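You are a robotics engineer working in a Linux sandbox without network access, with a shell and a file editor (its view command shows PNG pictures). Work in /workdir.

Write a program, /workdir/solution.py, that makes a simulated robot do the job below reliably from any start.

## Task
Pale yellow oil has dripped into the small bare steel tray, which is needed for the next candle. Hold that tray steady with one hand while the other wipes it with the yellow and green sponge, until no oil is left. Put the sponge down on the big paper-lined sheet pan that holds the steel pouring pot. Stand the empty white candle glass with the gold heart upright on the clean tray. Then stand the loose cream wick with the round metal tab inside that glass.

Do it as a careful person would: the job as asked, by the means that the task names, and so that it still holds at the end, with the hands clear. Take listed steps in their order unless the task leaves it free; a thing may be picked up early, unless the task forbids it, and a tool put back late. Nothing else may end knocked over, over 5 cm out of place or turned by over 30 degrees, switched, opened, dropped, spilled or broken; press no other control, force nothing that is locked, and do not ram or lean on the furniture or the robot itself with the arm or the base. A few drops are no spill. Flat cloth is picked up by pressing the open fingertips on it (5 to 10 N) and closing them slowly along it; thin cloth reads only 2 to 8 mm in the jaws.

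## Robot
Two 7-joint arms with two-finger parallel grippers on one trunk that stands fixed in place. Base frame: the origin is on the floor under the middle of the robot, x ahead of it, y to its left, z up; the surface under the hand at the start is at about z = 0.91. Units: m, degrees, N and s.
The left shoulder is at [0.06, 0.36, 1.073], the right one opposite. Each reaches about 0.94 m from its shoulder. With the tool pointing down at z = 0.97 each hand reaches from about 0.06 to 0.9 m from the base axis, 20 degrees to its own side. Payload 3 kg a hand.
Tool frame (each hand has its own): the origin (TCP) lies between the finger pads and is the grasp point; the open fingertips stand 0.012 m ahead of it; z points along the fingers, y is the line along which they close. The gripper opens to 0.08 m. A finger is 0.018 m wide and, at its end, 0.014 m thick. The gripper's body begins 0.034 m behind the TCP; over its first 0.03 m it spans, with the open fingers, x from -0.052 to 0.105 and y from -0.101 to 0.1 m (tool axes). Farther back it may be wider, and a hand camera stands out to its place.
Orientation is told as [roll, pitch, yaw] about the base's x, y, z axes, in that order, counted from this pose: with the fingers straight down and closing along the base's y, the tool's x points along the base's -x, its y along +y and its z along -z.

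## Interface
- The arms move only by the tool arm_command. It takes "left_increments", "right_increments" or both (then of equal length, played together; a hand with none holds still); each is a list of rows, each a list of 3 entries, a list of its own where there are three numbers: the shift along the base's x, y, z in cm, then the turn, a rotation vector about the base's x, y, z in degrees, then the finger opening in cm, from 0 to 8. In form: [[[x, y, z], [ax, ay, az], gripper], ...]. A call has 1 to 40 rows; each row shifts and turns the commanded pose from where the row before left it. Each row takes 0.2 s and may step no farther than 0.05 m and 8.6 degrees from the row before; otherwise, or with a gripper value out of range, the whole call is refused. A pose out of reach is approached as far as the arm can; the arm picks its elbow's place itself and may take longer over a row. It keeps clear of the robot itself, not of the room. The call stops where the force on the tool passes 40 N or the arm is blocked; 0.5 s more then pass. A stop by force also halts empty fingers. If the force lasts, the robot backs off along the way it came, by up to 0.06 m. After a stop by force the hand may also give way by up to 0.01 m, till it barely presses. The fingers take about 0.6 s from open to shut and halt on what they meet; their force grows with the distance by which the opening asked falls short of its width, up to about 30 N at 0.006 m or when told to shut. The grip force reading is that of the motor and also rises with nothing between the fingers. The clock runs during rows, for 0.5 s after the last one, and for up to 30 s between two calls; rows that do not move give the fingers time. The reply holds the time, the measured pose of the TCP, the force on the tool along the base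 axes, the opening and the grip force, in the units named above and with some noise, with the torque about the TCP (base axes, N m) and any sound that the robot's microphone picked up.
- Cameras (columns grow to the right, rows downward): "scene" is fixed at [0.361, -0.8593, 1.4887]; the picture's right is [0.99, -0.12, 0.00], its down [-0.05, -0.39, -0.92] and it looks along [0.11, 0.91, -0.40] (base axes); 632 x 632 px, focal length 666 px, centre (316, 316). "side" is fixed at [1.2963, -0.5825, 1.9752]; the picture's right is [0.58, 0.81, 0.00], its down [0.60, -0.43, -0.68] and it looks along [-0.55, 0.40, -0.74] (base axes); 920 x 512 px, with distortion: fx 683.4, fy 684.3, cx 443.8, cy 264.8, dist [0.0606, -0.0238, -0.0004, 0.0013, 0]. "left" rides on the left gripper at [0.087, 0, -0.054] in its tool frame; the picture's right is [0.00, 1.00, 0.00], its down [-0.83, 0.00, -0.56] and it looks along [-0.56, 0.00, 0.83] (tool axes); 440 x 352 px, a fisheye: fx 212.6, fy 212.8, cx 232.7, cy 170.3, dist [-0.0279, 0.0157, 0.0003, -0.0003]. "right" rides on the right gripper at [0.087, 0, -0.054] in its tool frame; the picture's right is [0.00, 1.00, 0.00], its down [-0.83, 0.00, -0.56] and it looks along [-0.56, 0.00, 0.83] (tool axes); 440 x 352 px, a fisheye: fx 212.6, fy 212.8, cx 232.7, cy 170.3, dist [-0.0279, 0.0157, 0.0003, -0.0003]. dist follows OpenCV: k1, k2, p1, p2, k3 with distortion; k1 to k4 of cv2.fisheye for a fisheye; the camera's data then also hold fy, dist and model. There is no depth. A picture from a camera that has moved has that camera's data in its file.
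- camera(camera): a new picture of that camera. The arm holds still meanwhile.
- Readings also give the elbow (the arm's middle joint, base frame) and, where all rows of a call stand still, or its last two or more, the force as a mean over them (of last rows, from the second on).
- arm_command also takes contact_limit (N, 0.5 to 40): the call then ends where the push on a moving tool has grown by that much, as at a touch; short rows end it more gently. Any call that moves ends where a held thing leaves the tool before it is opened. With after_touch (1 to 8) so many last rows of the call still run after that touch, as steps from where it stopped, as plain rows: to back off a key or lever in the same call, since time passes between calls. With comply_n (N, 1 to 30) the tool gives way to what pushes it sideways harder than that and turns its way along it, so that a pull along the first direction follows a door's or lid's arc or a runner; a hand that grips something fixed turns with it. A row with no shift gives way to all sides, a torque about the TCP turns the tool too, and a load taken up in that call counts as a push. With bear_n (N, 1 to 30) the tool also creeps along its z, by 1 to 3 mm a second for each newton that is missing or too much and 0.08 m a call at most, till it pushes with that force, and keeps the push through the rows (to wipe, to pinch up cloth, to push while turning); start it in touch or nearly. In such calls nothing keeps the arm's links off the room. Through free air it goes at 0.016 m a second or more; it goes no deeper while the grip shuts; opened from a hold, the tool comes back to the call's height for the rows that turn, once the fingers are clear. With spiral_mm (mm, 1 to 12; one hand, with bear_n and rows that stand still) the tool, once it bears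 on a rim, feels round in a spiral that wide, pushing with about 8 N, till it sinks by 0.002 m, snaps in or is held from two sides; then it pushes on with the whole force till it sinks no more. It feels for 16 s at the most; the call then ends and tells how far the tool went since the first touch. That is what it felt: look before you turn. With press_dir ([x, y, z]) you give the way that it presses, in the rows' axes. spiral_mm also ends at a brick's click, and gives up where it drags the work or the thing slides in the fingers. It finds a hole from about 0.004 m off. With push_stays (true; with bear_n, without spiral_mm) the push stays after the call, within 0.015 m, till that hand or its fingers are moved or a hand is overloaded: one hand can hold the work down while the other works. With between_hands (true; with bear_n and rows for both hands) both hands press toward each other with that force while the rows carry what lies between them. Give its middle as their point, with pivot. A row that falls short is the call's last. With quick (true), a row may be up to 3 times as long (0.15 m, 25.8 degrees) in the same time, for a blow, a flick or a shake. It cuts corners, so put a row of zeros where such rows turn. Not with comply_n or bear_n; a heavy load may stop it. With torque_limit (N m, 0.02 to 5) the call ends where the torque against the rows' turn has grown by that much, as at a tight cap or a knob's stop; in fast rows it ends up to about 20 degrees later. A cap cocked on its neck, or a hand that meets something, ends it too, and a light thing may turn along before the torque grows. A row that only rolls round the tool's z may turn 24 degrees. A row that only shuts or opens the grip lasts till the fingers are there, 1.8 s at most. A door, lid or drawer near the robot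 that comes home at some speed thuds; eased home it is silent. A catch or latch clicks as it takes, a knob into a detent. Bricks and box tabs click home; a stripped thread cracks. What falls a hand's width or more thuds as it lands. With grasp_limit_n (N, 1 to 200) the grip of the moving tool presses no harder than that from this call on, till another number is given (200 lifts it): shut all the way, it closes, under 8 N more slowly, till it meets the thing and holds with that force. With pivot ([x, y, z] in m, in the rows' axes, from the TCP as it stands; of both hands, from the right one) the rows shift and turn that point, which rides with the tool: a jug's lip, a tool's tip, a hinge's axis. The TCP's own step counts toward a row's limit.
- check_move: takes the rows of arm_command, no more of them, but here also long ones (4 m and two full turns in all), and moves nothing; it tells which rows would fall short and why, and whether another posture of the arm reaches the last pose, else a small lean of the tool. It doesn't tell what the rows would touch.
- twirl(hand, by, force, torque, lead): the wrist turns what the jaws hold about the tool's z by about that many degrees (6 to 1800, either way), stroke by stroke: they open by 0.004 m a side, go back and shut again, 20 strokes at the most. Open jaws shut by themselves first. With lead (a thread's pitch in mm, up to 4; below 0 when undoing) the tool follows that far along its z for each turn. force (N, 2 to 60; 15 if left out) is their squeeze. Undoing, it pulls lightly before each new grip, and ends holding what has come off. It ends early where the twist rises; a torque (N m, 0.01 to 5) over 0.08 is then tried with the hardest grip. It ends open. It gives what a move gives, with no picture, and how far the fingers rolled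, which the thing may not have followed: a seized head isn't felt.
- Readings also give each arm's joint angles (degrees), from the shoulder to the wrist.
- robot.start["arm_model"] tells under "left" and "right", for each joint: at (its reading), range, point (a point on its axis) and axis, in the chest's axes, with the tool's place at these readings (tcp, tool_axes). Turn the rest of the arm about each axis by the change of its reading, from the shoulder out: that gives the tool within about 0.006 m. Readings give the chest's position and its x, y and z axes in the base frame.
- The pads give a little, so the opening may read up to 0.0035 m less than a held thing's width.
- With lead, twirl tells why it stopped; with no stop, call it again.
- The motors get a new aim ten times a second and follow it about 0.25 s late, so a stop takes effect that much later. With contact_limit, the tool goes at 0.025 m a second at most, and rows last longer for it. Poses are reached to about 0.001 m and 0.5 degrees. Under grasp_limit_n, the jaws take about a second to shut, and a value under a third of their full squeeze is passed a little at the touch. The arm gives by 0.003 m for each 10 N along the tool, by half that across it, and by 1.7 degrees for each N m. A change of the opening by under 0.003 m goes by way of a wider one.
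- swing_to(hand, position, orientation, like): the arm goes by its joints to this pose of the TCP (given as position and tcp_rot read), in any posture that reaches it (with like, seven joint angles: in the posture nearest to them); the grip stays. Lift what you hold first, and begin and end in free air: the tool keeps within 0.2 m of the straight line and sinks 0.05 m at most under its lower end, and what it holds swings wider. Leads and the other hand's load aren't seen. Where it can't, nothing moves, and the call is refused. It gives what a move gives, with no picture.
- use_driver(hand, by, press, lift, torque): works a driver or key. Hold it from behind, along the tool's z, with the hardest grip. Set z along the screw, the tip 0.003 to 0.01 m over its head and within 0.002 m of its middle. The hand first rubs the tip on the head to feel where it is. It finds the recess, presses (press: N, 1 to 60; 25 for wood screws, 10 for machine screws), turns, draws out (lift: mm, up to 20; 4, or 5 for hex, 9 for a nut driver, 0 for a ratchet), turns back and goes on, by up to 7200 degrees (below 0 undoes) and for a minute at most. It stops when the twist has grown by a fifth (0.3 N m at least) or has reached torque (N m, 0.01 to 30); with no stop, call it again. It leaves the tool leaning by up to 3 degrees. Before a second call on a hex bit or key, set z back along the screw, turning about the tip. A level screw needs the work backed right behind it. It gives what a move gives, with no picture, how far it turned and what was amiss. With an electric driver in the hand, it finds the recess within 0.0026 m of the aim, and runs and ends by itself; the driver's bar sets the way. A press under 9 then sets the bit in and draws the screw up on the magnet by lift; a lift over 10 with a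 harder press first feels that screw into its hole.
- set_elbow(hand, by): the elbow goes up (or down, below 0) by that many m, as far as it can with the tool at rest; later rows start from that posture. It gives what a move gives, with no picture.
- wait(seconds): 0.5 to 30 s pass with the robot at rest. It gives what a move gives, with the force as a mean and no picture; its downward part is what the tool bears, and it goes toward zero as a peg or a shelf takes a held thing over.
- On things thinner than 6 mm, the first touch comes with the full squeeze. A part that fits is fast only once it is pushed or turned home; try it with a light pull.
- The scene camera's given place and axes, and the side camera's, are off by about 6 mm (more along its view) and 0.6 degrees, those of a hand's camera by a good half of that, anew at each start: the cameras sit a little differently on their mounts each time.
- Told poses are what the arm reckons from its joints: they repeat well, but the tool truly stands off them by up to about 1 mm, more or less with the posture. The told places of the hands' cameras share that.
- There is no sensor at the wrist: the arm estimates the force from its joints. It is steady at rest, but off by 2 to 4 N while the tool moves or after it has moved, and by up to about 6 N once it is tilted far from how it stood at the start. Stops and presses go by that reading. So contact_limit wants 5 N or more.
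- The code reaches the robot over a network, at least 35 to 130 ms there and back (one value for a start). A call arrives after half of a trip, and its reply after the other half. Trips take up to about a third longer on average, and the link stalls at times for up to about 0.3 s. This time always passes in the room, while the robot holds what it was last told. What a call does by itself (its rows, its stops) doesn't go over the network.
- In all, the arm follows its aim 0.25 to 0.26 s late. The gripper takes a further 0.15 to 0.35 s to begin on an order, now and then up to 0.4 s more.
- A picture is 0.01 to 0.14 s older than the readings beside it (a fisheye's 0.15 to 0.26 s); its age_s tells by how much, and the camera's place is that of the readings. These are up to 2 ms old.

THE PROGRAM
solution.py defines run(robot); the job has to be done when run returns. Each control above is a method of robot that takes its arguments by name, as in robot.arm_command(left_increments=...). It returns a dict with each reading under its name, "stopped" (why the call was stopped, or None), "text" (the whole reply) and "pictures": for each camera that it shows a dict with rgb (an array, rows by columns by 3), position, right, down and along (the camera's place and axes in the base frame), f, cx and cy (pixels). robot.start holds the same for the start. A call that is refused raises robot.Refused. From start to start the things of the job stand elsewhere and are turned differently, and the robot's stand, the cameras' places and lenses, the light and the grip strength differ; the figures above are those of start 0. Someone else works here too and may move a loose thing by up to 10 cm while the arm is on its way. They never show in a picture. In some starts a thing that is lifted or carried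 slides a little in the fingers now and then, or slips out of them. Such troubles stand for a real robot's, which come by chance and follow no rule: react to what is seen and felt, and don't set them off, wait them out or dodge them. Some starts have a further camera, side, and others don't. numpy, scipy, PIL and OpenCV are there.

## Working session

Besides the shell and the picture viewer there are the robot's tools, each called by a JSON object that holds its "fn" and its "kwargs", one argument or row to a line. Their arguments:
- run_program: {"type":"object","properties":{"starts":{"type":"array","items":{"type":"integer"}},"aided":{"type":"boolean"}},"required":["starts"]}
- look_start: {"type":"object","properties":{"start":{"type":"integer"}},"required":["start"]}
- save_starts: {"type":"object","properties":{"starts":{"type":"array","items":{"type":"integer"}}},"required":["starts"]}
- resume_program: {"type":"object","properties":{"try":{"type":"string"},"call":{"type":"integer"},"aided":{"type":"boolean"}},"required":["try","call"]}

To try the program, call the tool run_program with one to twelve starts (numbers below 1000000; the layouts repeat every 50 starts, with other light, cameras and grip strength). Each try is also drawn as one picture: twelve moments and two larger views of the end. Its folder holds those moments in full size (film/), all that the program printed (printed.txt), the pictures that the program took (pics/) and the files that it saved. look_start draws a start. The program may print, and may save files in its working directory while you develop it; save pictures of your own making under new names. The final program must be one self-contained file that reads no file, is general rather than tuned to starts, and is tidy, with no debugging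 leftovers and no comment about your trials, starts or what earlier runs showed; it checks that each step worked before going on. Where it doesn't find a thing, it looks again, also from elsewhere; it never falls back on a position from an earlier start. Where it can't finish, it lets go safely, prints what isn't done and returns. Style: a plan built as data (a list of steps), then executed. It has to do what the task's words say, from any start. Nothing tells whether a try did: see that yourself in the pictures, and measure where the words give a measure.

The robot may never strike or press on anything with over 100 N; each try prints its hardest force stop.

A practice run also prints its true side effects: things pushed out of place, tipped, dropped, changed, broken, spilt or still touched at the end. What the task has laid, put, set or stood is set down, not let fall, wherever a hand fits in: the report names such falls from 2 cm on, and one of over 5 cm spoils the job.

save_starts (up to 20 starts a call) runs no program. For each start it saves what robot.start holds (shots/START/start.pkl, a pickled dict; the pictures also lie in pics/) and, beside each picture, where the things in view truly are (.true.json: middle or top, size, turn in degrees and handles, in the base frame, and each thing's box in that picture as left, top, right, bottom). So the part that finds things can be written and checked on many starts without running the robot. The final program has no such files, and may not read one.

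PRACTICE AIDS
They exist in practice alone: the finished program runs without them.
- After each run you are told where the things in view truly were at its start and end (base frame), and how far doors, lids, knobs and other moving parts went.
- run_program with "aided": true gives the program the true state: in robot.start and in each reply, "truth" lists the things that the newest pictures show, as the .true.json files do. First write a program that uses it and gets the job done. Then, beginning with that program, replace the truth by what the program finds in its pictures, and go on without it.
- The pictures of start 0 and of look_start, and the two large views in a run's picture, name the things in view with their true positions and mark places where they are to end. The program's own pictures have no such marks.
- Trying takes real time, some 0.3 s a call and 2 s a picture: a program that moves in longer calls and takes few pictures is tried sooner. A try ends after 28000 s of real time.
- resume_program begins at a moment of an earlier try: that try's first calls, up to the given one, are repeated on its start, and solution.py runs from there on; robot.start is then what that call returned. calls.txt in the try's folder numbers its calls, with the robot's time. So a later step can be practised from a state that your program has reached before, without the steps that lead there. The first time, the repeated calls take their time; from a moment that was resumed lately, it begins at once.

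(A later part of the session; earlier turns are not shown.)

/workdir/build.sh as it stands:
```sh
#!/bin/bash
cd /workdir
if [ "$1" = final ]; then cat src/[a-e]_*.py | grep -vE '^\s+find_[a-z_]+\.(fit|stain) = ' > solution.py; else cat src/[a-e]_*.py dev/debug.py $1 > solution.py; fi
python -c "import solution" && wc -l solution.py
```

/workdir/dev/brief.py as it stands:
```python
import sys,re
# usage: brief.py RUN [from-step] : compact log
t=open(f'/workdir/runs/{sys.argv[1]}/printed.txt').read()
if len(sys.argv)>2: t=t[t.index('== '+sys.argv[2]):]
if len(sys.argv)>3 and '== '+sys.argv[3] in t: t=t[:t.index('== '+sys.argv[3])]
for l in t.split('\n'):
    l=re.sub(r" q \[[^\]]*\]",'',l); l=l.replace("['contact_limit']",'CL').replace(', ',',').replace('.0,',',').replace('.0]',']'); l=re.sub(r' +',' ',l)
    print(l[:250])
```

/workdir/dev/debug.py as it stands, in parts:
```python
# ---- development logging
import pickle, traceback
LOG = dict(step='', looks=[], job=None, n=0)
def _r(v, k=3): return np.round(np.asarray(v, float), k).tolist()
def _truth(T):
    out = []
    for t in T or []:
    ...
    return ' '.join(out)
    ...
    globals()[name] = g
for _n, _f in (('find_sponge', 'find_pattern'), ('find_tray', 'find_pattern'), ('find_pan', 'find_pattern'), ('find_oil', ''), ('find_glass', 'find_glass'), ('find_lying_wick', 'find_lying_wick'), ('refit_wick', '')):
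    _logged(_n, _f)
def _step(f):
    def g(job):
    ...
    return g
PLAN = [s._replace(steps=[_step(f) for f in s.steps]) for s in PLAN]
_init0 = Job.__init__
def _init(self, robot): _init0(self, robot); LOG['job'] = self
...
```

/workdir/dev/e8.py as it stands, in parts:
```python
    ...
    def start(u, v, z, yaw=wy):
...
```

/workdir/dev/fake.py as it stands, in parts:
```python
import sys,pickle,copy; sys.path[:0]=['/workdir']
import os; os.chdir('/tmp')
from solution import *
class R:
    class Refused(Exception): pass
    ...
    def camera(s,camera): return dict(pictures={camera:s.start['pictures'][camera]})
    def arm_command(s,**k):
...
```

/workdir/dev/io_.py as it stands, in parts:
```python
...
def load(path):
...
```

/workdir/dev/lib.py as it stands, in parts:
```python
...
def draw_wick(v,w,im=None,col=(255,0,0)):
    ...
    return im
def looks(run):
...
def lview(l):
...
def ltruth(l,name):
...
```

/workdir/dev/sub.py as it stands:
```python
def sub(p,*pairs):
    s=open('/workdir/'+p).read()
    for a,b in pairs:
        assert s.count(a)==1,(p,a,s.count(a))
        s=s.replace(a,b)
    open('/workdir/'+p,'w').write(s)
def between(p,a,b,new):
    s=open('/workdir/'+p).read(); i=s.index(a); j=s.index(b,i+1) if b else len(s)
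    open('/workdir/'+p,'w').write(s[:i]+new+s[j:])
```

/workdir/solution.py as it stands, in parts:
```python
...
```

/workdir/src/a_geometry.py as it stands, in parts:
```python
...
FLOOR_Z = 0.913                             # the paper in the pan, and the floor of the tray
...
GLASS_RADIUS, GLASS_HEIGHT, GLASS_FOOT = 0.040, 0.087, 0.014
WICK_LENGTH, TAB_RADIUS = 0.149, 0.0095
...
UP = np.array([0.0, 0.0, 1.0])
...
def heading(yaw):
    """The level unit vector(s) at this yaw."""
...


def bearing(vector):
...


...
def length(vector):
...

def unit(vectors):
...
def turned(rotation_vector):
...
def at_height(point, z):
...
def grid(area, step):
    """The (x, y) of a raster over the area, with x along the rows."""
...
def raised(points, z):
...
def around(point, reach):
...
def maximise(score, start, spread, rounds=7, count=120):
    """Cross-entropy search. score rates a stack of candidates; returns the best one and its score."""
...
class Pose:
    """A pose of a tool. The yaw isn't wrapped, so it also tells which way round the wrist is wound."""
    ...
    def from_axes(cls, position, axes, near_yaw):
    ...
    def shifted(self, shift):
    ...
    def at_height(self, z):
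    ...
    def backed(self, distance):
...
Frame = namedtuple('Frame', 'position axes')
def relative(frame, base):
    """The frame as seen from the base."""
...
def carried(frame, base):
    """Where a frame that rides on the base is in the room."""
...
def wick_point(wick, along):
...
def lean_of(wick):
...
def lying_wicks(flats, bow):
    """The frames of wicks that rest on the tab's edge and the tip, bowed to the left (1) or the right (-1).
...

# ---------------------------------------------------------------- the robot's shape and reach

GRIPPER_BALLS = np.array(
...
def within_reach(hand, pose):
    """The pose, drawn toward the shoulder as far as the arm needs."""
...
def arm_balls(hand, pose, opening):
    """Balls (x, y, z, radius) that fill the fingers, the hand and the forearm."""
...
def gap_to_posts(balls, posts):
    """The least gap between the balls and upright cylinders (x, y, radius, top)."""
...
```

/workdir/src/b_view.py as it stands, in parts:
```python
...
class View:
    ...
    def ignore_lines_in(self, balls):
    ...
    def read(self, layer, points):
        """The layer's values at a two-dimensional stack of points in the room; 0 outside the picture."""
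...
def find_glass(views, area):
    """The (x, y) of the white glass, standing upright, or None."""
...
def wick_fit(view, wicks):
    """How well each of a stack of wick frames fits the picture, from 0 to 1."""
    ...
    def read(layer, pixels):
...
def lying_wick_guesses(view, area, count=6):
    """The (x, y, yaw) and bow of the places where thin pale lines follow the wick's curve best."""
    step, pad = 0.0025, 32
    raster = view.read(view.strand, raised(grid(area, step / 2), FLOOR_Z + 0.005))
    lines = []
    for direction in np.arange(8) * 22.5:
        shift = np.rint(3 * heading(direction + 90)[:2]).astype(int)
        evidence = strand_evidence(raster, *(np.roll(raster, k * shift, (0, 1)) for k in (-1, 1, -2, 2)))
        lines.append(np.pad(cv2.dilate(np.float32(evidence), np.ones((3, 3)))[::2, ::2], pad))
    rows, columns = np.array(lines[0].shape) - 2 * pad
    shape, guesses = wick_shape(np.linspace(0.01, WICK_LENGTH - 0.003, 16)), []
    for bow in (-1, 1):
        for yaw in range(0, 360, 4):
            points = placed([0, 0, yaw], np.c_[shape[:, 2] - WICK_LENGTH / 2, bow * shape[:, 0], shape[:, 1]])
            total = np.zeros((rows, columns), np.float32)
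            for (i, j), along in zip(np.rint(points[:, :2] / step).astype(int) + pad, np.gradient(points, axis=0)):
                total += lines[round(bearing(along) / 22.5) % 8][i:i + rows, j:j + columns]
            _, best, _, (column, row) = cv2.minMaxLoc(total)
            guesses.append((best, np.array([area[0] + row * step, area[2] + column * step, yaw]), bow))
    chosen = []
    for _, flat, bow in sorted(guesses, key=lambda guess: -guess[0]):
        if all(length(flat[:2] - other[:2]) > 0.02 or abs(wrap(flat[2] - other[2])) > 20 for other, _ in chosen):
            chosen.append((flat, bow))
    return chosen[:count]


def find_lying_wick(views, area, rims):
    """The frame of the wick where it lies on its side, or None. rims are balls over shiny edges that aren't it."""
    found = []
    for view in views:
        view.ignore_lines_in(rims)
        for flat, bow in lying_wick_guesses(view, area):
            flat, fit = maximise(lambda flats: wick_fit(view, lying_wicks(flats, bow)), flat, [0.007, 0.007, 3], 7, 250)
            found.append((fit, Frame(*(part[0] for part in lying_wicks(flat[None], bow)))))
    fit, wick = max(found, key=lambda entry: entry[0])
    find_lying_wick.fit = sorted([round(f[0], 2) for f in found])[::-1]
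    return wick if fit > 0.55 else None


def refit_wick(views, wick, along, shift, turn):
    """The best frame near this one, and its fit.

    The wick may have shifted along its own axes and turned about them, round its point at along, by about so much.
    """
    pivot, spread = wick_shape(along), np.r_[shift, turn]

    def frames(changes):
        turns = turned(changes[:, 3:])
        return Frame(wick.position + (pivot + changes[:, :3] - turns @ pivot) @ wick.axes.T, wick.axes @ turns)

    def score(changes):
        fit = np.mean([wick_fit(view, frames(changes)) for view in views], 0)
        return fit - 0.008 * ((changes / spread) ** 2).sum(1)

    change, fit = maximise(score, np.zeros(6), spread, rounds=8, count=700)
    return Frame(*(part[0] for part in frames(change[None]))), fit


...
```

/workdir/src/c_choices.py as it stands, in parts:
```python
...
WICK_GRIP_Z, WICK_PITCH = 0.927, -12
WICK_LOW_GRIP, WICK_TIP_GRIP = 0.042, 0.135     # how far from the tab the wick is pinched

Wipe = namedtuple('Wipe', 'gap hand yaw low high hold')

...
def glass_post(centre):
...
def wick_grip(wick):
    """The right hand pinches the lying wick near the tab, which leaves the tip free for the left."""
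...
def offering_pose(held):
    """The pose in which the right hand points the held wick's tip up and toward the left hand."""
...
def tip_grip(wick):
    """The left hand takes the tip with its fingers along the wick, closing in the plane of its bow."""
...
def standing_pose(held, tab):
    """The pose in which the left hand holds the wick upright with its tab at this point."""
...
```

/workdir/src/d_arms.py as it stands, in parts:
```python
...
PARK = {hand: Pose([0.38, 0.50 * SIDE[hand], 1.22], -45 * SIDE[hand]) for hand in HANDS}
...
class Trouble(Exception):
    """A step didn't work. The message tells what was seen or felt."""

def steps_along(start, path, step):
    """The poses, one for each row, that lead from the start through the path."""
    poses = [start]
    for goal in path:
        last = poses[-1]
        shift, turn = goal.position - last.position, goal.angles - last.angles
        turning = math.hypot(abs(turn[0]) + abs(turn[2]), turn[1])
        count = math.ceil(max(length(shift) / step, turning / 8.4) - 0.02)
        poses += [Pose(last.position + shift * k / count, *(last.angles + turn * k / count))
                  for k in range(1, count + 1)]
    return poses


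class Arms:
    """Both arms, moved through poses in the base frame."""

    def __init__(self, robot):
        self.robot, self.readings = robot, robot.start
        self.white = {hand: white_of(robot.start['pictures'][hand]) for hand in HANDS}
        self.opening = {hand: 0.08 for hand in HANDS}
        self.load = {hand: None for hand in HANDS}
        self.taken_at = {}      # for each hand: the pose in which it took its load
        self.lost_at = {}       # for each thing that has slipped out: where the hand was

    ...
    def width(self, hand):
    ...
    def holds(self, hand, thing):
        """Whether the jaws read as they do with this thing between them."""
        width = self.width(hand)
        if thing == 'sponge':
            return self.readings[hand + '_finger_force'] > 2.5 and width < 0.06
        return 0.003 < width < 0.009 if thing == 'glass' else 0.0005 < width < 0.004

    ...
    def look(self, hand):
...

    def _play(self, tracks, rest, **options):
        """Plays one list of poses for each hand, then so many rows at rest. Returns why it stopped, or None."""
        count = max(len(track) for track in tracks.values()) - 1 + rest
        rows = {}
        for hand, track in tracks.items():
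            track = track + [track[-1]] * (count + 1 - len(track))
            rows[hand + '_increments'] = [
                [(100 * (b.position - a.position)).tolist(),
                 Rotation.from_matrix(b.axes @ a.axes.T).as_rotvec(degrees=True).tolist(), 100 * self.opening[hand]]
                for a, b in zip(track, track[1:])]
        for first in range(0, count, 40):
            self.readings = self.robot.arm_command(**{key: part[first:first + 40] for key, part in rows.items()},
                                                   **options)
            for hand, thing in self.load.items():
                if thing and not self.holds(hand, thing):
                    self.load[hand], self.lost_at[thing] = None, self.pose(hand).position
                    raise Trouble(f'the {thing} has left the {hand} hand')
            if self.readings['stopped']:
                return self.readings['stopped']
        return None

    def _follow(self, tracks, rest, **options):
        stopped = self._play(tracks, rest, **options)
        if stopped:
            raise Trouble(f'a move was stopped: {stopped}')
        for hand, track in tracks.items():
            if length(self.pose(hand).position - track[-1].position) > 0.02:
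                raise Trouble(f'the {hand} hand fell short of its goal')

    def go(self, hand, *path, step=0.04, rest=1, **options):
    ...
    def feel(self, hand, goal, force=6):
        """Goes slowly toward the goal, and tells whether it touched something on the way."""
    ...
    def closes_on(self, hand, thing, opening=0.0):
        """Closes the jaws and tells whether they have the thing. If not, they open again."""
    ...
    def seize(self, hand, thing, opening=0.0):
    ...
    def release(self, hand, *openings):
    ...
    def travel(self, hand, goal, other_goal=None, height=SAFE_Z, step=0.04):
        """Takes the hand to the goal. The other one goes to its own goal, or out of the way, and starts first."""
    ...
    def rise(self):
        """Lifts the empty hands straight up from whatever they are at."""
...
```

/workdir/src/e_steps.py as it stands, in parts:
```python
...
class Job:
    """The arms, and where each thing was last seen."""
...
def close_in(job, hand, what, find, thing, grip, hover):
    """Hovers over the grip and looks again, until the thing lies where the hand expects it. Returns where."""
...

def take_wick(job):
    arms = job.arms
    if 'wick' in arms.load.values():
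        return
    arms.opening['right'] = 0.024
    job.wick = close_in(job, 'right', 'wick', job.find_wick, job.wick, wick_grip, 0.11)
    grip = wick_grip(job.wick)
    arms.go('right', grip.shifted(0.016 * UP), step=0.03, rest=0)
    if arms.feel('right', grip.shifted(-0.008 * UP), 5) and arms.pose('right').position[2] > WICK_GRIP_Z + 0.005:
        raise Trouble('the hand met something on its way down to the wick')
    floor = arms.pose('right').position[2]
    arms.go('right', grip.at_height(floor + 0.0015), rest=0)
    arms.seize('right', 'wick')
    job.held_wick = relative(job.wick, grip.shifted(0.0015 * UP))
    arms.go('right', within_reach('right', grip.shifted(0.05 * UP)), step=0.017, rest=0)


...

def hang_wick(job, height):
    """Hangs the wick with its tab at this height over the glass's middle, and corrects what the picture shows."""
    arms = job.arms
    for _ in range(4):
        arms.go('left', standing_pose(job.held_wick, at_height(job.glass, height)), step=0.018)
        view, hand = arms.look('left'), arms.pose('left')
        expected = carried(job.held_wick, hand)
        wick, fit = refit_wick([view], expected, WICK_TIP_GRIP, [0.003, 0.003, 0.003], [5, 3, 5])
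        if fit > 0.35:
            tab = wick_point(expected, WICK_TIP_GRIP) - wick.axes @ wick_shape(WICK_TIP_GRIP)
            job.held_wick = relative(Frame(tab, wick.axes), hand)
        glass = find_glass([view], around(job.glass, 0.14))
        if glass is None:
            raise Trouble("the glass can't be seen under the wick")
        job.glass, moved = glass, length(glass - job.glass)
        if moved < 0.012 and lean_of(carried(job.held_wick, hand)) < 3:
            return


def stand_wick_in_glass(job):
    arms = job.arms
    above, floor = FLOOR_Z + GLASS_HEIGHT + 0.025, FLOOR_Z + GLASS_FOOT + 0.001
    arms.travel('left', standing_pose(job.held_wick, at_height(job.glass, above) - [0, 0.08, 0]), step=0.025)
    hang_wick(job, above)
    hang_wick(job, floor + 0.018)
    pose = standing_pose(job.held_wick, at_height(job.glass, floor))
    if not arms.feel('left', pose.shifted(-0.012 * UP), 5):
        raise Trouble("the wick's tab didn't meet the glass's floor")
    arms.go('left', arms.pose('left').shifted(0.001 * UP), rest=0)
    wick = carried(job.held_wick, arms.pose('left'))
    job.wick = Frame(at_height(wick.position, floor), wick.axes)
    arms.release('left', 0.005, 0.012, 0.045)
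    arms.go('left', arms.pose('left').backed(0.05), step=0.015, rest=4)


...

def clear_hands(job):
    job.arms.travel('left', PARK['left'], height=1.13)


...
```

```bash
cd /workdir && python - <<'EOF'
import sys; sys.path.insert(0,'dev')
from sub import *
sub('src/a_geometry.py',
('''# ---------------------------------------------------------------- the robot's shape and reach
''','''def standing_wicks(glass, places):
    """The frames of wicks that stand in the glass. places holds the tab's (x, y) from its middle, and the yaw."""
    return Frame(raised(glass + places[:, :2], FLOOR_Z + GLASS_FOOT + 0.001), turned(places[:, 2:3] * UP))


def leaning_wicks(glass, places):
    """The same for wicks that lean on the rim toward that yaw. A fourth figure is the wick's turn about itself."""
    tabs, outward = raised(glass + places[:, :2], FLOOR_Z + GLASS_FOOT + 0.004), heading(places[:, 2])
    along = unit(at_height(glass, FLOOR_Z + GLASS_HEIGHT) + (GLASS_RADIUS - 0.004) * outward - tabs)
    across = unit(np.cross(along, outward))
    straight = np.stack([np.cross(across, along), across, along], -1)
    return Frame(tabs, straight @ turned(places[:, 3:] * UP) @ turned([0, -10.4, 0]))      # the bow meets the rim


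# ---------------------------------------------------------------- the robot's shape and reach
'''))
sub('src/b_view.py',
('''    raster = view.read(view.strand, raised(grid(area, step / 2), FLOOR_Z + 0.005))
''','''    cells = raised(grid(area, step / 2), FLOOR_Z + 0.005)
    raster = view.read(view.strand, cells)
    raster[..., 2] *= np.linalg.norm((cells - view.position)[..., :2], axis=-1) < 0.3      # farther off it is too thin
'''),
('''def find_lying_wick(views, area, rims):
    """The frame of the wick where it lies on its side, or None. rims are balls over shiny edges that aren't it."""
    found = []
    for view in views:
        view.ignore_lines_in(rims)
        for flat, bow in lying_wick_guesses(view, area):
            flat, fit = maximise(lambda flats: wick_fit(view, lying_wicks(flats, bow)), flat, [0.007, 0.007, 3], 7, 250)
            found.append((fit, Frame(*(part[0] for part in lying_wicks(flat[None], bow)))))
    fit, wick = max(found, key=lambda entry: entry[0])
    find_lying_wick.fit = sorted([round(f[0], 2) for f in found])[::-1]
    return wick if fit > 0.55 else None
''','''def only(frames):
    return Frame(frames.position[0], frames.axes[0])


def find_lying_wick(views, area, rims):
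    """The frame of the wick where it lies on its side, or None. rims are balls over shiny edges that aren't it."""
    found = []
    for view in views:
        view.ignore_lines_in(rims)
        for flat, bow in lying_wick_guesses(view, area):
            flat, fit = maximise(lambda flats: wick_fit(view, lying_wicks(flats, bow)), flat, [0.007, 0.007, 3], 7, 250)
            found.append((fit, only(lying_wicks(flat[None], bow))))
    fit, wick = max(found, key=lambda entry: entry[0])
    find_lying_wick.fit = sorted([round(f[0], 2) for f in found])[::-1]
    return wick if fit > 0.58 else None


def find_wick_in_glass(views, glass):
    """The frame of the wick where it stands or leans in the glass, or None."""
    room, found = GLASS_RADIUS - TAB_RADIUS - 0.002, []
    guesses = np.random.default_rng(0).uniform([-room, -room, 0, 0], [room, room, 360, 360], (30000, 4))
    for wicks in (standing_wicks, leaning_wicks):
        def score(places):
            fit = np.mean([wick_fit(view, wicks(glass, places)) for view in views], 0)
            return fit - 50 * np.maximum(np.hypot(places[:, 0], places[:, 1]) - room, 0)

        for guess in guesses[np.argsort(-score(guesses))[:6]]:
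            place, fit = maximise(score, guess, [0.003, 0.003, 8, 25], 7, 250)
            found.append((fit, only(wicks(glass, place[None]))))
    fit, wick = max(found, key=lambda entry: entry[0])
    find_wick_in_glass.fit = [max(f[0] for f in found[:6]), max(f[0] for f in found[6:])]
    return wick if fit > 0.3 else None
'''),
("    return Frame(*(part[0] for part in frames(change[None]))), fit","    return only(frames(change[None])), fit"))
EOF
cd dev; cat > t11.py <<'EOF'
from lib import *
def test(run,ks):
    L=looks(run); V=[lview(L[k]) for k in ks]; t=time.time()
    g=find_glass(V,around(L[ks[0]]['job']['glass'],0.1))
    w=find_wick_in_glass(V,g)
    print(run,ks,L[ks[0]]['step'],np.round(find_wick_in_glass.fit,2),w and (np.round(w.position+w.axes@[0.004,0,0.0755],3),round(lean_of(w))),[(t['centre'],t['tilt']) for t in ltruth(L[ks[0]],'tabbed wick')],round(time.time()-t,1))
    return [cv2.resize(draw_wick(v,w),None,fx=1.4,fy=1.4) for v in V]
if __name__=='__main__':
  for ks in ([22],[23,24],[24],[30,31],[31]): test('015_start5',ks)
  for run in sorted(glob.glob('/workdir/runs/01[45]_*')):
    run=os.path.basename(run); L=looks(run)
    ks=[k for k,l in enumerate(L) if l['step']=='check_wick_in_glass']
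    if ks: test(run,ks[:2])
    ks=[k for k,l in enumerate(L) if l['step']=='check_glass_on_tray' and l['hand']=='right']
    if ks: test(run,ks[:1])
EOF
python t11.py
```

```text
015_start5 [22] check_wick_in_glass [0.48 0.34] (array([0.472, 0.127, 1.004]), 0) [([0.473, 0.126, 1.005], 0)] 1.0
015_start5 [23, 24] take_wick [0.35 0.5 ] (array([0.485, 0.146, 1.002]), 18) [([0.484, 0.145, 1.003], 18)] 1.8
015_start5 [24] take_wick [0.33 0.56] (array([0.483, 0.146, 1.002]), 17) [([0.484, 0.145, 1.003], 18)] 0.9
015_start5 [30, 31] take_wick [0.31 0.44] (array([0.487, 0.151, 0.98 ]), 52) [([0.478, 0.141, 0.995], 34)] 1.8
015_start5 [31] take_wick [0.31 0.49] (array([0.487, 0.152, 0.981]), 52) [([0.478, 0.141, 0.995], 34)] 0.9
014_start0 [24, 25] check_wick_in_glass [0.45 0.3 ] (array([0.411, 0.142, 1.004]), 0) [([0.41, 0.142, 1.005], 0)] 1.9
014_start0 [13] check_glass_on_tray [0.18 0.2 ] None [([0.749, -0.077, 0.918], 93)] 1.0
014_start7 [24, 25] check_wick_in_glass [0.44 0.28] (array([0.473, 0.195, 1.004]), 0) [([0.475, 0.2, 1.005], 0)] 1.7
014_start7 [13] check_glass_on_tray [0.14 0.18] None [([0.799, -0.028, 0.918], 92)] 1.0
015_start4 [23] check_wick_in_glass [0.55 0.4 ] (array([0.408, 0.118, 1.004]), 0) [([0.412, 0.121, 1.005], 0)] 0.9
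015_start4 [16] check_glass_on_tray [0.15 0.19] None [([0.749, -0.077, 0.918], 93)] 1.0
015_start5 [22] check_wick_in_glass [0.48 0.34] (array([0.472, 0.127, 1.004]), 0) [([0.473, 0.126, 1.005], 0)] 0.9
015_start5 [15] check_glass_on_tray [0.17 0.19] None [([0.799, -0.077, 0.918], 93)] 1.0
015_start6 [20] check_wick_in_glass [0.55 0.35] (array([0.422, 0.092, 1.004]), 0) [([0.422, 0.093, 1.005], 0)] 0.9
015_start6 [13] check_glass_on_tray [0.18 0.19] None [([0.749, -0.128, 0.918], 93)] 0.9
015_start8 [14] check_glass_on_tray [0.16 0.21] None [([0.799, -0.127, 0.918], 93)] 0.9
015_start9 [20] check_wick_in_glass [0.47 0.39] (array([0.538, 0.123, 1.004]), 0) [([0.539, 0.124, 1.005], 0)] 1.0
015_start9 [13] check_glass_on_tray [0.15 0.25] None [([0.849, -0.077, 0.918], 93)] 0.9
```

```bash
cd /workdir && python - <<'EOF'
import sys; sys.path.insert(0,'dev')
from sub import *
between('src/d_arms.py','    def _play(self','    def _follow(','''    def _send(self, tracks, **options):
        """Plays one list of poses for each hand, all of one length. Returns why it stopped, or None."""
        rows = {hand + '_increments': [
            [(100 * (b.position - a.position)).tolist(),
             Rotation.from_matrix(b.axes @ a.axes.T).as_rotvec(degrees=True).tolist(), 100 * self.opening[hand]]
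            for a, b in zip(track, track[1:])] for hand, track in tracks.items()}
        for first in range(0, max(len(part) for part in rows.values()), 40):
            self.readings = self.robot.arm_command(**{key: part[first:first + 40] for key, part in rows.items()},
                                                   **options)
            for hand in tracks:
                thing = self.load[hand]
                if thing and not self.holds(hand, thing):
                    self.load[hand], self.lost_at[thing] = None, self.pose(hand).position
                    raise Trouble(f'the {thing} has left the {hand} hand')
            if self.readings['stopped']:
                return self.readings['stopped']
        return None

    def _play(self, tracks, rest, **options):
        """Plays the tracks, then so many rows at rest. It goes on where a load has only shifted in the jaws."""
        count = max(len(track) for track in tracks.values()) + rest
        tracks = {hand: track + track[-1:] * (count - len(track)) for hand, track in tracks.items()}
        for _ in range(4):
            stopped = self._send(tracks, **options)
            if 'left the tool' not in (stopped or ''):
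                break
            row = np.sum([[rows_between(self.pose(hand), pose, 0.04) for pose in track]
                          for hand, track in tracks.items()], 0).argmin()
            tracks = {hand: [self.pose(hand)] + track[row:] for hand, track in tracks.items()}
        return stopped

''')
between('src/d_arms.py','def steps_along(','class Arms:','''def rows_between(start, goal, step):
    yaw, pitch, roll = np.abs(goal.angles - start.angles)
    return max(length(goal.position - start.position) / step, math.hypot(yaw + roll, pitch) / 8.4)


def steps_along(start, path, step):
    """The poses, one for each row, that lead from the start through the path."""
    poses = [start]
    for goal in path:
        last = poses[-1]
        shift, turn = goal.position - last.position, goal.angles - last.angles
        count = math.ceil(rows_between(last, goal, step) - 0.02)
        poses += [Pose(last.position + shift * k / count, *(last.angles + turn * k / count))
                  for k in range(1, count + 1)]
    return poses


''')
sub('src/d_arms.py',("0.0005 < width < 0.004","0.0002 < width < 0.004"))
between('src/e_steps.py','def take_wick(job):','def hang_wick(','''def look_into_glass(job):
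    """The left hand looks from two sides, above a standing wick's tip. Returns the wick's frame, or None."""
    arms = job.arms
    for _ in range(2):
        over = Pose(at_height(job.glass, 1.125), bearing(at_height(job.glass, 0) - SHOULDER['left']))
        views = []
        for aside in (-0.045, 0.045):
            arms.travel('left', over.shifted(over.axes @ [-0.015, aside, 0]), height=1.11)
            views.append(arms.look('left'))
        glass = find_glass(views, around(job.glass, 0.15))
        if glass is None:
            raise Trouble("the glass can't be seen on the tray")
        job.glass, moved = glass, length(glass - job.glass)
        if moved < 0.025:
            break
    return find_wick_in_glass(views, job.glass)


def pinch_tip(job, wick):
    """The left hand takes the wick by its tip, and tries a little to either side if it closes on nothing."""
    arms = job.arms
    for miss in (0, 0.011, -0.011):
        grip = tip_grip(wick).shifted(miss * wick.axes[:, 1])
        arms.go('left', grip.backed(0.04), grip, step=0.016)
        if arms.closes_on('left', 'wick'):
            job.held_wick = relative(wick, tip_grip(wick))
            return
    arms.go('left', grip.backed(0.05), step=0.016)
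    raise Trouble("the left hand didn't get hold of the wick's tip")


def take_wick_out_of_glass(job):
    """A wick that has got loose may lean in the glass. The left hand then lifts it out."""
    arms = job.arms
    wick = look_into_glass(job) if 'wick' in arms.lost_at else None
    if wick is not None:
        arms.opening['left'] = 0.04
        arms.travel('left', tip_grip(wick).backed(0.06), height=1.12)
        pinch_tip(job, wick)
        del arms.lost_at['wick']
        arms.go('left', arms.pose('left').shifted(0.125 * UP), step=0.018, rest=0)


def take_wick(job):
    arms = job.arms
    if 'wick' in arms.load.values():
        return
    arms.opening['right'] = 0.024
    job.wick = close_in(job, 'right', 'wick', job.find_wick, job.wick, wick_grip, 0.11)
    grip = wick_grip(job.wick)
    if gap_to_posts(arm_balls('right', grip, 0.024), [glass_post(job.glass)]) < 0:
        raise Trouble('the wick lies too near the glass to be taken')
    arms.go('right', grip.shifted(0.016 * UP), step=0.03, rest=0)
    if arms.feel('right', grip.shifted(-0.008 * UP), 5) and arms.pose('right').position[2] > WICK_GRIP_Z + 0.005:
        raise Trouble('the hand met something on its way down to the wick')
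    floor = arms.pose('right').position[2]
    arms.go('right', grip.at_height(floor + 0.0015), rest=0)
    arms.seize('right', 'wick')
    job.held_wick = relative(job.wick, grip.shifted(0.0015 * UP))
    arms.go('right', within_reach('right', grip.shifted(0.05 * UP)), step=0.017, rest=0)


def hand_wick_over(job):
    """The left hand looks at the offered wick from two sides, then takes it by the tip."""
    arms = job.arms
    if arms.load['left'] == 'wick':
        return
    offer = offering_pose(job.held_wick)
    ready = tip_grip(carried(job.held_wick, offer)).backed(0.05)
    aside = 0.05 * ready.axes[:, 1]
    arms.opening['left'] = 0.04
    arms.travel('right', offer, ready.backed(0.05).shifted(0.03 * UP), height=1.04, step=0.03)
    views = []
    for pose in (ready.shifted(aside), ready.shifted(-aside)):
        arms.go('left', pose, step=0.035)
        views.append(arms.look('left'))
    wick = carried(job.held_wick, arms.pose('right'))
    seen_wick, fit = refit_wick(views, wick, WICK_LOW_GRIP, [0.002, 0.003, 0.004], [7, 2, 6])
    if fit > 0.3 and length(wick_point(seen_wick, WICK_TIP_GRIP) - wick_point(wick, WICK_TIP_GRIP)) > 0.006:
        wick = seen_wick
    pinch_tip(job, wick)
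    arms.release('right', 0.03)
    arms.go('right', arms.pose('right').backed(0.05), step=0.017, rest=0)


''')
between('src/e_steps.py','''    if not arms.feel('left', pose.shifted(-0.012 * UP), 5):''','def clear_hands(','''    if not arms.feel('left', pose.shifted(-0.016 * UP), 5):
        raise Trouble("the wick's tab didn't meet the glass's floor")
    arms.go('left', arms.pose('left').shifted(0.001 * UP), rest=0)
    arms.release('left', 0.005, 0.012, 0.045)
    arms.lost_at['wick'] = arms.pose('left').position
    arms.go('left', arms.pose('left').backed(0.05), step=0.015, rest=0)


def check_wick_in_glass(job):
    wick = look_into_glass(job)
    if wick is None or lean_of(wick) > 10:
        raise Trouble("the wick isn't seen standing in the glass")


''')
between('src/e_steps.py','def clear_hands(',None,'''def put_back(job):
    """What is still held is lowered where it was taken from until it touches, and let go."""
    arms = job.arms
    for hand in HANDS:
        if arms.load[hand] is not None:
            place = arms.taken_at[hand]
            arms.travel(hand, within_reach(hand, place.shifted(0.03 * UP)), height=1.04, step=0.02)
            arms.feel(hand, place.at_height(TABLE_Z + 0.012), 5)
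            arms.release(hand, arms.width(hand) + 0.006, min(arms.width(hand) + 0.03, 0.08))
            arms.go(hand, within_reach(hand, arms.pose(hand).backed(0.06)), step=0.018)


def clear_hands(job):
    job.arms.travel('left', PARK['left'], height=1.13)


# ---------------------------------------------------------------- the plan

Stage = namedtuple('Stage', 'aim steps tries')

PLAN = [
    Stage('find the things', [survey], 2),
    Stage('wipe the oil out of the tray', [take_sponge, hold_tray, wipe_tray, check_tray_clean], 4),
    Stage('put the sponge down on the sheet pan', [put_sponge_on_pan, check_sponge_on_pan], 4),
    Stage('stand the glass on the tray', [take_glass, stand_glass_on_tray, check_glass_on_tray], 4),
    Stage('stand the wick in the glass',
          [take_wick_out_of_glass, take_wick, hand_wick_over, stand_wick_in_glass, check_wick_in_glass], 4),
]
ENDING = Stage('let go and take the hands away', [put_back, clear_hands], 3)


def carry_out(job, stage):
    """Runs the stage's steps in order, from the first again after any trouble. Tells whether they all worked."""
    for _ in range(stage.tries):
        try:
            job.arms.rise()
            for step in stage.steps:
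                step(job)
            return True
        except (Trouble, job.arms.robot.Refused) as trouble:
            print(f'{stage.aim}: {trouble}')
    return False


def run(robot):
    job = Job(robot)
    undone = list(PLAN)
    while undone and carry_out(job, undone[0]):
        undone.pop(0)
    if not carry_out(job, ENDING):
        undone.append(ENDING)
    print('Not done: ' + '; '.join(stage.aim for stage in undone) if undone else 'Done.')
''')
sub('dev/debug.py',
("import pickle, traceback\n","import pickle, traceback, builtins\n_logf = open('log.txt', 'w') if __name__ != 'solution' or True else None\ndef print(*a, **k):\n    builtins.print(*a, file=_logf, flush=True)\n    if not str(a[0]).startswith(('  ', '==')): builtins.print(*a)\n"),
("('refit_wick', '')):","('refit_wick', ''), ('find_wick_in_glass', 'find_wick_in_glass')):"),
("PLAN = [s._replace(steps=[_step(f) for f in s.steps]) for s in PLAN]","PLAN = [s._replace(steps=[_step(f) for f in s.steps]) for s in PLAN]\nENDING = ENDING._replace(steps=[_step(f) for f in ENDING.steps])"))
sub('dev/brief.py',("t=open(f'/workdir/runs/{sys.argv[1]}/printed.txt').read()","import os\np=f'/workdir/runs/{sys.argv[1]}/'\nt=open(p+('log.txt' if os.path.exists(p+'log.txt') else 'printed.txt')).read()"))
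EOF
sed -i "s/^_logf = .*/_logf = open('log.txt', 'w')/" dev/debug.py; ./build.sh; cat dev/fake.py
```

```text
1422 solution.py
import sys,pickle,copy; sys.path[:0]=['/workdir']
import os; os.chdir('/tmp')
from solution import *
class R:
    class Refused(Exception): pass
    def __init__(s,n): s.start=pickle.load(open(f'/workdir/shots/{n}/start.pkl','rb')); s.L={k:v for k,v in s.start.items() if k!='pictures'}; s.yaw={h:0 for h in HANDS}; s.k=0
    def camera(s,camera): return dict(pictures={camera:s.start['pictures'][camera]})
    def arm_command(s,**k):
        L=s.L=copy.deepcopy(s.L); L['stopped']=None; L['text']=''
        for h in HANDS:
            rows=k.get(h+'_increments')
            if rows is None: continue
            assert 1<=len(rows)<=40
            r,p,y=L[h+'_tcp_rot']; P=Pose(L[h+'_position'],s.yaw[h],p,r)
            for d,a,g in rows:
                assert length(d)<=5 and length(a)<=8.6,(d,a)
                P=Pose.from_axes(P.position+np.array(d)/100,turned(a)@P.axes,P.angles[0])
            s.yaw[h]=P.angles[0]; L[h+'_position']=P.position.round(4).tolist(); L[h+'_tcp_rot']=[P.angles[2],P.angles[1],wrap(P.angles[0])]
            L[h+'_joint angles']=[0,0,0,0,0,0,SIDE[h]*P.angles[0]]
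            from solution import LOG
            L[h+'_grip_width']=g/100+0.0015 if g>0 else 0.005 if 'glass' in LOG['step'] and 'wick' not in LOG['step'] else 0.0015
            n=len(rows); L[h+'_finger_force']=6
            if 'contact_limit' in k and LOG['step'] in('hold_tray','stand_glass_on_tray','stand_wick_in_glass'): L['stopped']='touch'
        L['time_s']+=0.2*n*(1 if 'contact_limit' not in k else 1)+0.6
        return L
import solution
oil0=solution.find_oil
solution.find_oil=lambda v,t:(oil0(v,t)[0][:0 if LOG['step']=='check_tray_clean' else None],1.0)
solution.lies_within=lambda *a:True
solution.find_lying_wick=lambda *a:Frame(*(p[0] for p in lying_wicks(np.array([[0.749,-0.075,-1.]]),-1)))
solution.refit_wick=(lambda f:lambda *a:(f(*a)[0],1))(solution.refit_wick)
run(R(int(sys.argv[1])))
```

```bash
cd /workdir && python - <<'EOF'
import sys; sys.path.insert(0,'dev')
from sub import *
sub('src/e_steps.py',("""            job.arms.rise()
            for step in stage.steps:""","""            for step in stage.steps:"""),
("""            print(f'{stage.aim}: {trouble}')
""","""            print(f'{stage.aim}: {trouble}')
            job.arms.rise()
"""))
sub('src/d_arms.py',("for each thing that has slipped out: where the hand was","for each thing that has come loose: where the hand was"))
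EOF
sed -i 's/lost_at/loose_at/g' src/*.py
cat > dev/mkresume.py <<'EOF'
"""mkresume.py RUN LOOK BODYFILE : builds solution.py that starts from the state at that look; prints the call number."""
from lib import *
import subprocess
run,k,body=sys.argv[1],int(sys.argv[2]),sys.argv[3]
l=looks(run)[k]
def lit(x):
    if x is None: return 'None'
    if isinstance(x,tuple): return 'Frame(%s, %s)'%(lit(x[0]),lit(x[1]))
    return 'np.array(%r)'%np.asarray(x).tolist()
src='''
def resumed(robot):
    robot.start['pictures'] = {h: robot.camera(camera=h)['pictures'][h] for h in HANDS}
    job = Job(robot)
    job.arms.white = {%s}
    job.arms.load, job.arms.opening = %r, %r
%s
    return job
'''%(', '.join('%r: %s'%(h,lit(w)) for h,w in l['white'].items()),l['load'],l['opening'],'\n'.join('    job.%s = %s'%(n,lit(x)) for n,x in l['job'].items()))
open('/tmp/extra.py','w').write(src+open(body).read()+'\n_run0 = lambda robot: body(resumed(robot))\n')
subprocess.run(['/workdir/build.sh','/tmp/extra.py'])
t=l['readings']['time_s']
print([c for c in open(f'/workdir/runs/{run}/calls.txt').read().split('\n') if f' {t:.1f} s' in c], l['step'])
EOF
cat > dev/x_lean.py <<'EOF'
def body(job):
    arms = job.arms
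    for k, az in enumerate((20, 140, 250)):
        if k:
            take_wick_out_of_glass(job)
            arms.travel('left', standing_pose(job.held_wick, at_height(job.glass, 1.025) - [0, 0.08, 0]), step=0.025)
            hang_wick(job, 1.025)
        p = standing_pose(job.held_wick, at_height(job.glass, 0.934))
        arms.go('left', p, step=0.018)
        R = turned(14 * heading(az + 90)); tab = at_height(job.glass, 0.934)
        arms.go('left', Pose.from_axes(tab + R @ (p.position - tab), R @ p.axes, p.angles[0]), step=0.01)
        arms.release('left', 0.07)
        arms.loose_at['wick'] = arms.pose('left').position
        arms.go('left', arms.pose('left').backed(0.06), step=0.015, rest=5)
        print('lean test', az, carry_out(job, PLAN[-1]), _truth(arms.readings.get('truth')))
EOF
cd dev && python mkresume.py 015_start9 19 x_lean.py
```

```text
1452 solution.py
['73 116.5 s arm_command'] stand_wick_in_glass
```

{"fn": "resume_program", "kwargs": {
  "try": "015_start9",
  "call": 73,
  "aided": true
}}

```text
start 9: the program ran to its end; ended at 289 s after 128 calls; force stops 0; side effects: none; picture: runs/017_start9/film.png
truly, at the start (base frame, m): sponge middle [0.426, -0.095, 0.926]; drip tray middle [0.538, 0.128, 0.915], turned -5.0 degrees; front sheet pan top [0.835, -0.074, 0.912], turned -91.0 degrees; candle glass middle [0.816, -0.009, 0.956], turned -91.0 degrees; drip tray top [0.538, 0.131, 0.912], turned -5.0 degrees; tabbed wick middle [0.849, -0.077, 0.918], turned -91.0 degrees; curled label strip middle [0.732, 0.031, 0.927], turned -91.0 degrees; candle glass middle [0.818, 0.093, 0.956], turned -91.0 degrees; kitchen scale tare button middle [0.694, 0.465, 0.929], slid to -0.0 (shut 0.0, open 0.002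); stirring stick middle [0.84, -0.244, 0.914], turned -3.0 degrees; pouring pot middle [0.919, 0.03, 0.972], turned 89.0 degrees; kitchen scale middle [0.78, 0.52, 0.919], turned -90.0 degrees; stirring stick middle [0.838, -0.193, 0.914], turned -2.0 degrees
truly, at the end (base frame, m): sponge middle [0.747, -0.145, 0.929]; drip tray middle [0.538, 0.128, 0.915], turned -5.0 degrees; front sheet pan top [0.835, -0.074, 0.912], turned -91.0 degrees; candle glass middle [0.538, 0.123, 0.957], turned -77.0 degrees; drip tray top [0.539, 0.131, 0.912], turned -5.0 degrees; tabbed wick middle [0.537, 0.123, 1.005], turned 62.0 degrees; curled label strip middle [0.732, 0.031, 0.928], turned -91.0 degrees; candle glass middle [0.818, 0.093, 0.956], turned -91.0 degrees; label drawer middle [0.587, 0.28, 0.829], slid to 0.0 (shut 0.0, open 0.3); kitchen scale tare button middle [0.694, 0.465, 0.929], slid to -0.0 (shut 0.0, open 0.002); pouring pot middle [0.919, 0.03, 0.972], turned 89.0 degrees; sheet pan middle [0.835, -0.074, 0.923], turned -91.0 degrees; parchment liner middle [0.843, -0.074, 0.914], its own corners [[0.69, 0.137, 0.913], [0.685, -0.281, 0.913], [0.989, -0.263, 0.932], [0.993, 0.111, 0.93]], 100% lying open; tool drawer middle [0.587, -0.48, 0.829], slid to 0.0 (shut 0.0, open 0.3)
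truly, parts that move: kitchen scale tare button slides from 0 (shut) to 2 (open) mm: -0 at the start, -0 to -0 on the way, -0 at the end; thermometer key slides from 0 (shut) to 2 (open) mm: -0 at the start, -0 to -0 on the way, -0 at the end; label drawer slides from 0 (shut) to 300 (open) mm: 0 at the start, 0 to 0 on the way, 0 at the end; tool drawer slides from 0 (shut) to 300 (open) mm: 0 at the start, 0 to 0 on the way, 0 at the end
lean test 20 True sp[0.747, -0.145, 0.929] y0.945 t tr[0.538, 0.128, 0.915] y-5.0 t0 gl[0.537, 0.123, 0.957] y-77.0 t0 wi[0.538, 0.122, 1.005] y62.0 t0 gl[0.818, 0.093, 0.956] y-91.0 t0
lean test 140 True sp[0.747, -0.145, 0.929] y0.945 t tr[0.538, 0.128, 0.915] y-5.0 t0 gl[0.537, 0.123, 0.957] y-77.0 t0 wi[0.537, 0.123, 1.005] y65.0 t0 gl[0.818, 0.093, 0.956] y-91.0 t0
stand the wick in the glass: the wick isn't seen standing in the glass
lean test 250 True sp[0.747, -0.145, 0.929] y0.945 t tr[0.538, 0.128, 0.915] y-5.0 t0 gl[0.538, 0.123, 0.957] y-77.0 t0 wi[0.537, 0.123, 1.005] y62.0 t0 gl[0.818, 0.093, 0.956] y-91.0 t0
END t 288.7
```

```bash
cd /workdir && python dev/brief.py 017_start9 | grep -E "^==|>|touch|lean|stand the" | sed -E 's/sp\[.*wi\[/wi[/; s/ gl\[.*//; s/in tab.* T/T/' | cut -c1-190
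```

```text
== take_wick_out_of_glass t=123.1 wi[0.562,0.133,1.003] y63.0 t19
 > find_glass [0,1] [0.536,0.1225] fit [0.81,-0.22] 
 > find_wick_in_glass [0,1] tab[0.537,0.1177,0.931] z[0.31,0.15,0.94] x[0.39,0.88,-0.27] mid[0.5619,0.1323,1.0009] fit [0.27,0.45] 
== take_wick t=134.2 wi[0.561,0.132,1.128] y65.0 t20
== hand_wick_over t=134.2 wi[0.561,0.132,1.128] y65.0 t20
== stand_wick_in_glass t=134.2 wi[0.561,0.132,1.128] y65.0 t20
 > refit_wick [2] tab[0.5374,0.1228,1.0243] z[-0,-0.01,1] x[0.44,0.9,0.01] mid[0.5389,0.1255,1.0998] 0.446 fit T[([0.536,0.126,1.102],1)]
 > find_glass [2] [0.5381,0.1212] fit [0.84,-0.51] 
 > refit_wick [3] tab[0.5393,0.1195,0.9445] z[-0.01,0.01,1] x[0.4,0.92,-0.01] mid[0.5405,0.1239,1.0199] 0.477 fit T[([0.538,0.124,1.024],2)]
 > find_glass [3] [0.5384,0.1222] fit [0.86,-0.2] 
 142.2 l n9 [0.542,0.129,1.0618] [-26,0,10] e14.8 F [-0.5,-1,0.2] w 0.0017 22.1 CL stopped in row 7 (left hand): touch,as far along as the tool got 
== check_wick_in_glass t=147.9 wi[0.538,0.122,1.005] y62.0 t0
 > find_glass [4,5] [0.5357,0.123] fit [0.79,-0.17] 
 > find_wick_in_glass [4,5] tab[0.5359,0.1179,0.928] z[0,0,1] x[0.41,0.91,0] mid[0.5375,0.1216,1.0035] fit [0.49,0.27] 
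lean test 20 True wi[0.538,0.122,1.005] y62.0 t0
 > find_glass [6,7] [0.5357,0.123] fit [0.79,-0.13] 
 > find_wick_in_glass [6,7] tab[0.5358,0.1179,0.928] z[0,0,1] x[0.39,0.92,0] mid[0.5374,0.1215,1.0035] fit [0.47,0.26] 
 > refit_wick [8] tab[0.5361,0.123,1.0256] z[-0.01,-0,1] x[0.47,0.88,0.01] mid[0.5373,0.1263,1.1012] 0.44 fit T[([0.537,0.126,1.103],1)]
 > find_glass [8] [0.5379,0.1212] fit [0.85,-0.17] 
== take_wick_out_of_glass t=176.2 wi[0.523,0.149,1.001] y54.0 t24
 > find_glass [9,10] [0.5361,0.1228] fit [0.8,-0.22] 
 > find_wick_in_glass [9,10] tab[0.5346,0.1194,0.931] z[-0.2,0.35,0.92] x[0.61,0.78,-0.16] mid[0.5219,0.1489,0.9994] fit [0.22,0.51] 
== take_wick t=187.9 wi[0.521,0.148,1.128] y54.0 t24
== hand_wick_over t=187.9 wi[0.521,0.148,1.128] y54.0 t24
== stand_wick_in_glass t=187.9 wi[0.521,0.148,1.128] y54.0 t24
 > refit_wick [11] tab[0.5372,0.1218,1.0268] z[-0.01,-0,1] x[0.47,0.88,0] mid[0.5385,0.1253,1.1023] 0.446 fit T[([0.539,0.124,1.103],1)]
 > find_glass [11] [0.5378,0.1215] fit [0.85,-0.49] 
 > refit_wick [12] tab[0.5404,0.1201,0.9452] z[-0.03,0.02,1] x[0.47,0.88,-0] mid[0.5403,0.1247,1.0207] 0.48 fit T[([0.54,0.124,1.024],1)]
 > find_glass [12] [0.5386,0.1221] fit [0.85,-0.18] 
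 196.4 l n9 [0.5425,0.1287,1.0615] [-27,1,10] e14.5 F [-0.5,0,0.8] w 0.0017 21.7 CL stopped in row 7 (left hand): touch,as far along as the tool got 
== check_wick_in_glass t=202.1 wi[0.537,0.123,1.005] y65.0 t0
 > find_glass [13,14] [0.5376,0.1214] fit [0.79,-0.41] 
 > find_wick_in_glass [13,14] tab[0.5347,0.1184,0.928] z[0,0,1] x[0.38,0.93,0] mid[0.5362,0.1221,1.0035] fit [0.47,0.25] 
lean test 140 True wi[0.537,0.123,1.005] y65.0 t0
 > find_glass [15,16] [0.5363,0.1226] fit [0.8,-0.23] 
 > find_wick_in_glass [15,16] tab[0.5345,0.1184,0.928] z[0,0,1] x[0.38,0.93,0] mid[0.536,0.1221,1.0035] fit [0.49,0.27] 
 > refit_wick [17] tab[0.5361,0.1225,1.0242] z[0.02,-0.01,1] x[0.44,0.9,0] mid[0.5393,0.1251,1.0997] 0.42 fit T[([0.538,0.125,1.102],1)]
 > find_glass [17] [0.538,0.1205] fit [0.84,-0.47] 
== take_wick_out_of_glass t=230.4 wi[0.543,0.12,1.005] y61.0 t0
 > find_glass [18,19] [0.5365,0.1227] fit [0.8,-0.25] 
 > find_wick_in_glass [18,19] tab[0.5401,0.1159,0.928] z[0,0,1] x[0.42,0.91,0] mid[0.5418,0.1196,1.0035] fit [0.47,0.28] 
== take_wick t=242.1 wi[0.542,0.119,1.13] y61.0 t1
== hand_wick_over t=242.1 wi[0.542,0.119,1.13] y61.0 t1
== stand_wick_in_glass t=242.1 wi[0.542,0.119,1.13] y61.0 t1
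 > refit_wick [20] tab[0.5371,0.1227,1.024] z[-0,-0,1] x[0.49,0.87,0] mid[0.5388,0.126,1.0995] 0.42 fit T[([0.538,0.126,1.102],1)]
 > find_glass [20] [0.5386,0.1218] fit [0.85,-0.52] 
 > refit_wick [21] tab[0.5394,0.1212,0.9449] z[-0.01,0,1] x[0.46,0.89,0] mid[0.5408,0.1248,1.0204] 0.494 fit T[([0.54,0.124,1.022],1)]
 > find_glass [21] [0.539,0.1224] fit [0.85,-0.18] 
 249.8 l n9 [0.543,0.1289,1.0625] [-26,0,10] e15.5 F [-0.3,-0.7,1.2] w 0.0017 22.3 CL stopped in row 7 (left hand): touch,as far along as the tool got 
== check_wick_in_glass t=255.5 wi[0.552,0.143,1.002] y59.0 t19
 > find_glass [22,23] [0.5359,0.1224] fit [0.78,-0.1] 
 > find_wick_in_glass [22,23] tab[0.5367,0.1177,0.931] z[0.17,0.28,0.94] x[0.48,0.81,-0.33] mid[0.5517,0.1423,1.0009] fit [0.23,0.4] 
stand the wick in the glass: the wick isn't seen standing in the glass
== take_wick_out_of_glass t=258.3 wi[0.552,0.143,1.002] y59.0 t19
 > find_glass [24,25] [0.5362,0.1224] fit [0.79,-0.23] 
 > find_wick_in_glass [24,25] tab[0.5363,0.1176,0.931] z[0.18,0.28,0.94] x[0.47,0.81,-0.34] mid[0.5518,0.1423,1.0007] fit [0.23,0.48] 
== take_wick t=272.1 wi[0.552,0.142,1.128] y59.0 t21
== hand_wick_over t=272.1 wi[0.552,0.142,1.128] y59.0 t21
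== stand_wick_in_glass t=272.1 wi[0.552,0.142,1.128] y59.0 t21
 > refit_wick [26] tab[0.5375,0.1224,1.0251] z[-0.01,-0.01,1] x[0.43,0.9,0.02] mid[0.5383,0.1251,1.1007] 0.431 fit T[([0.537,0.125,1.102],1)]
 > find_glass [26] [0.5384,0.1212] fit [0.85,-0.51] 
 > refit_wick [27] tab[0.5391,0.1203,0.9452] z[-0,0,1] x[0.39,0.92,-0] mid[0.5405,0.1243,1.0207] 0.487 fit T[([0.539,0.124,1.023],2)]
 > find_glass [27] [0.539,0.1224] fit [0.86,-0.17] 
 280.1 l n9 [0.5419,0.1295,1.0621] [-26,0,10] e15.1 F [0.4,0.3,0.5] w 0.0017 21.6 CL stopped in row 7 (left hand): touch,as far along as the tool got 
== check_wick_in_glass t=285.9 wi[0.537,0.123,1.005] y62.0 t0
 > find_glass [28,29] [0.5375,0.1214] fit [0.79,-0.39] 
 > find_wick_in_glass [28,29] tab[0.5343,0.1188,0.928] z[0,0,1] x[0.42,0.91,0] mid[0.536,0.1224,1.0035] fit [0.48,0.26] 
lean test 250 True wi[0.537,0.123,1.005] y62.0 t0
```

```bash
cd /workdir && python - <<'EOF'
import sys; sys.path.insert(0,'dev')
from sub import *
sub('src/e_steps.py',("""    pose = standing_pose(job.held_wick, at_height(job.glass, floor))
""","""    tilted = Frame(job.held_wick.position, job.held_wick.axes @ turned(WICK_SET_BACK))
    pose = standing_pose(tilted, at_height(job.glass, floor))
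    arms.go('left', pose.shifted(0.012 * UP), rest=0)
"""))
sub('src/c_choices.py',("""Wipe = namedtuple""","""Wipe = namedtuple"""),("# how far from the tab the wick is pinched\n","# how far from the tab the wick is pinched\nWICK_SET_BACK = [0, 3, 0]                       # it topples easily toward its bow, so it is set down leaning away\n"))
EOF
cat > dev/x_tol.py <<'EOF'
def body(job):
    global WICK_SET_BACK
    arms = job.arms
    arms.go('left', arms.pose('left').shifted(0.1 * UP))
    for k, b in enumerate(([0, -2, 0], [0, -4, 0], [0, 3, 0], [0, 7, 0], [4, 3, 0], [-4, 3, 0], [0, 3, 0], [0, 11, 0])):
        WICK_SET_BACK = b
        if k: take_wick_out_of_glass(job)
        stand_wick_in_glass(job)
        arms.go('left', rest=6); r = arms.robot.camera(camera='left')
        print('tol test', b, [(t['centre'], t['tilt']) for t in r.get('truth') if t['name'] == 'tabbed wick'])
EOF
cd dev && python mkresume.py 015_start9 19 x_tol.py
```

```text
1450 solution.py
['73 116.5 s arm_command'] stand_wick_in_glass
```

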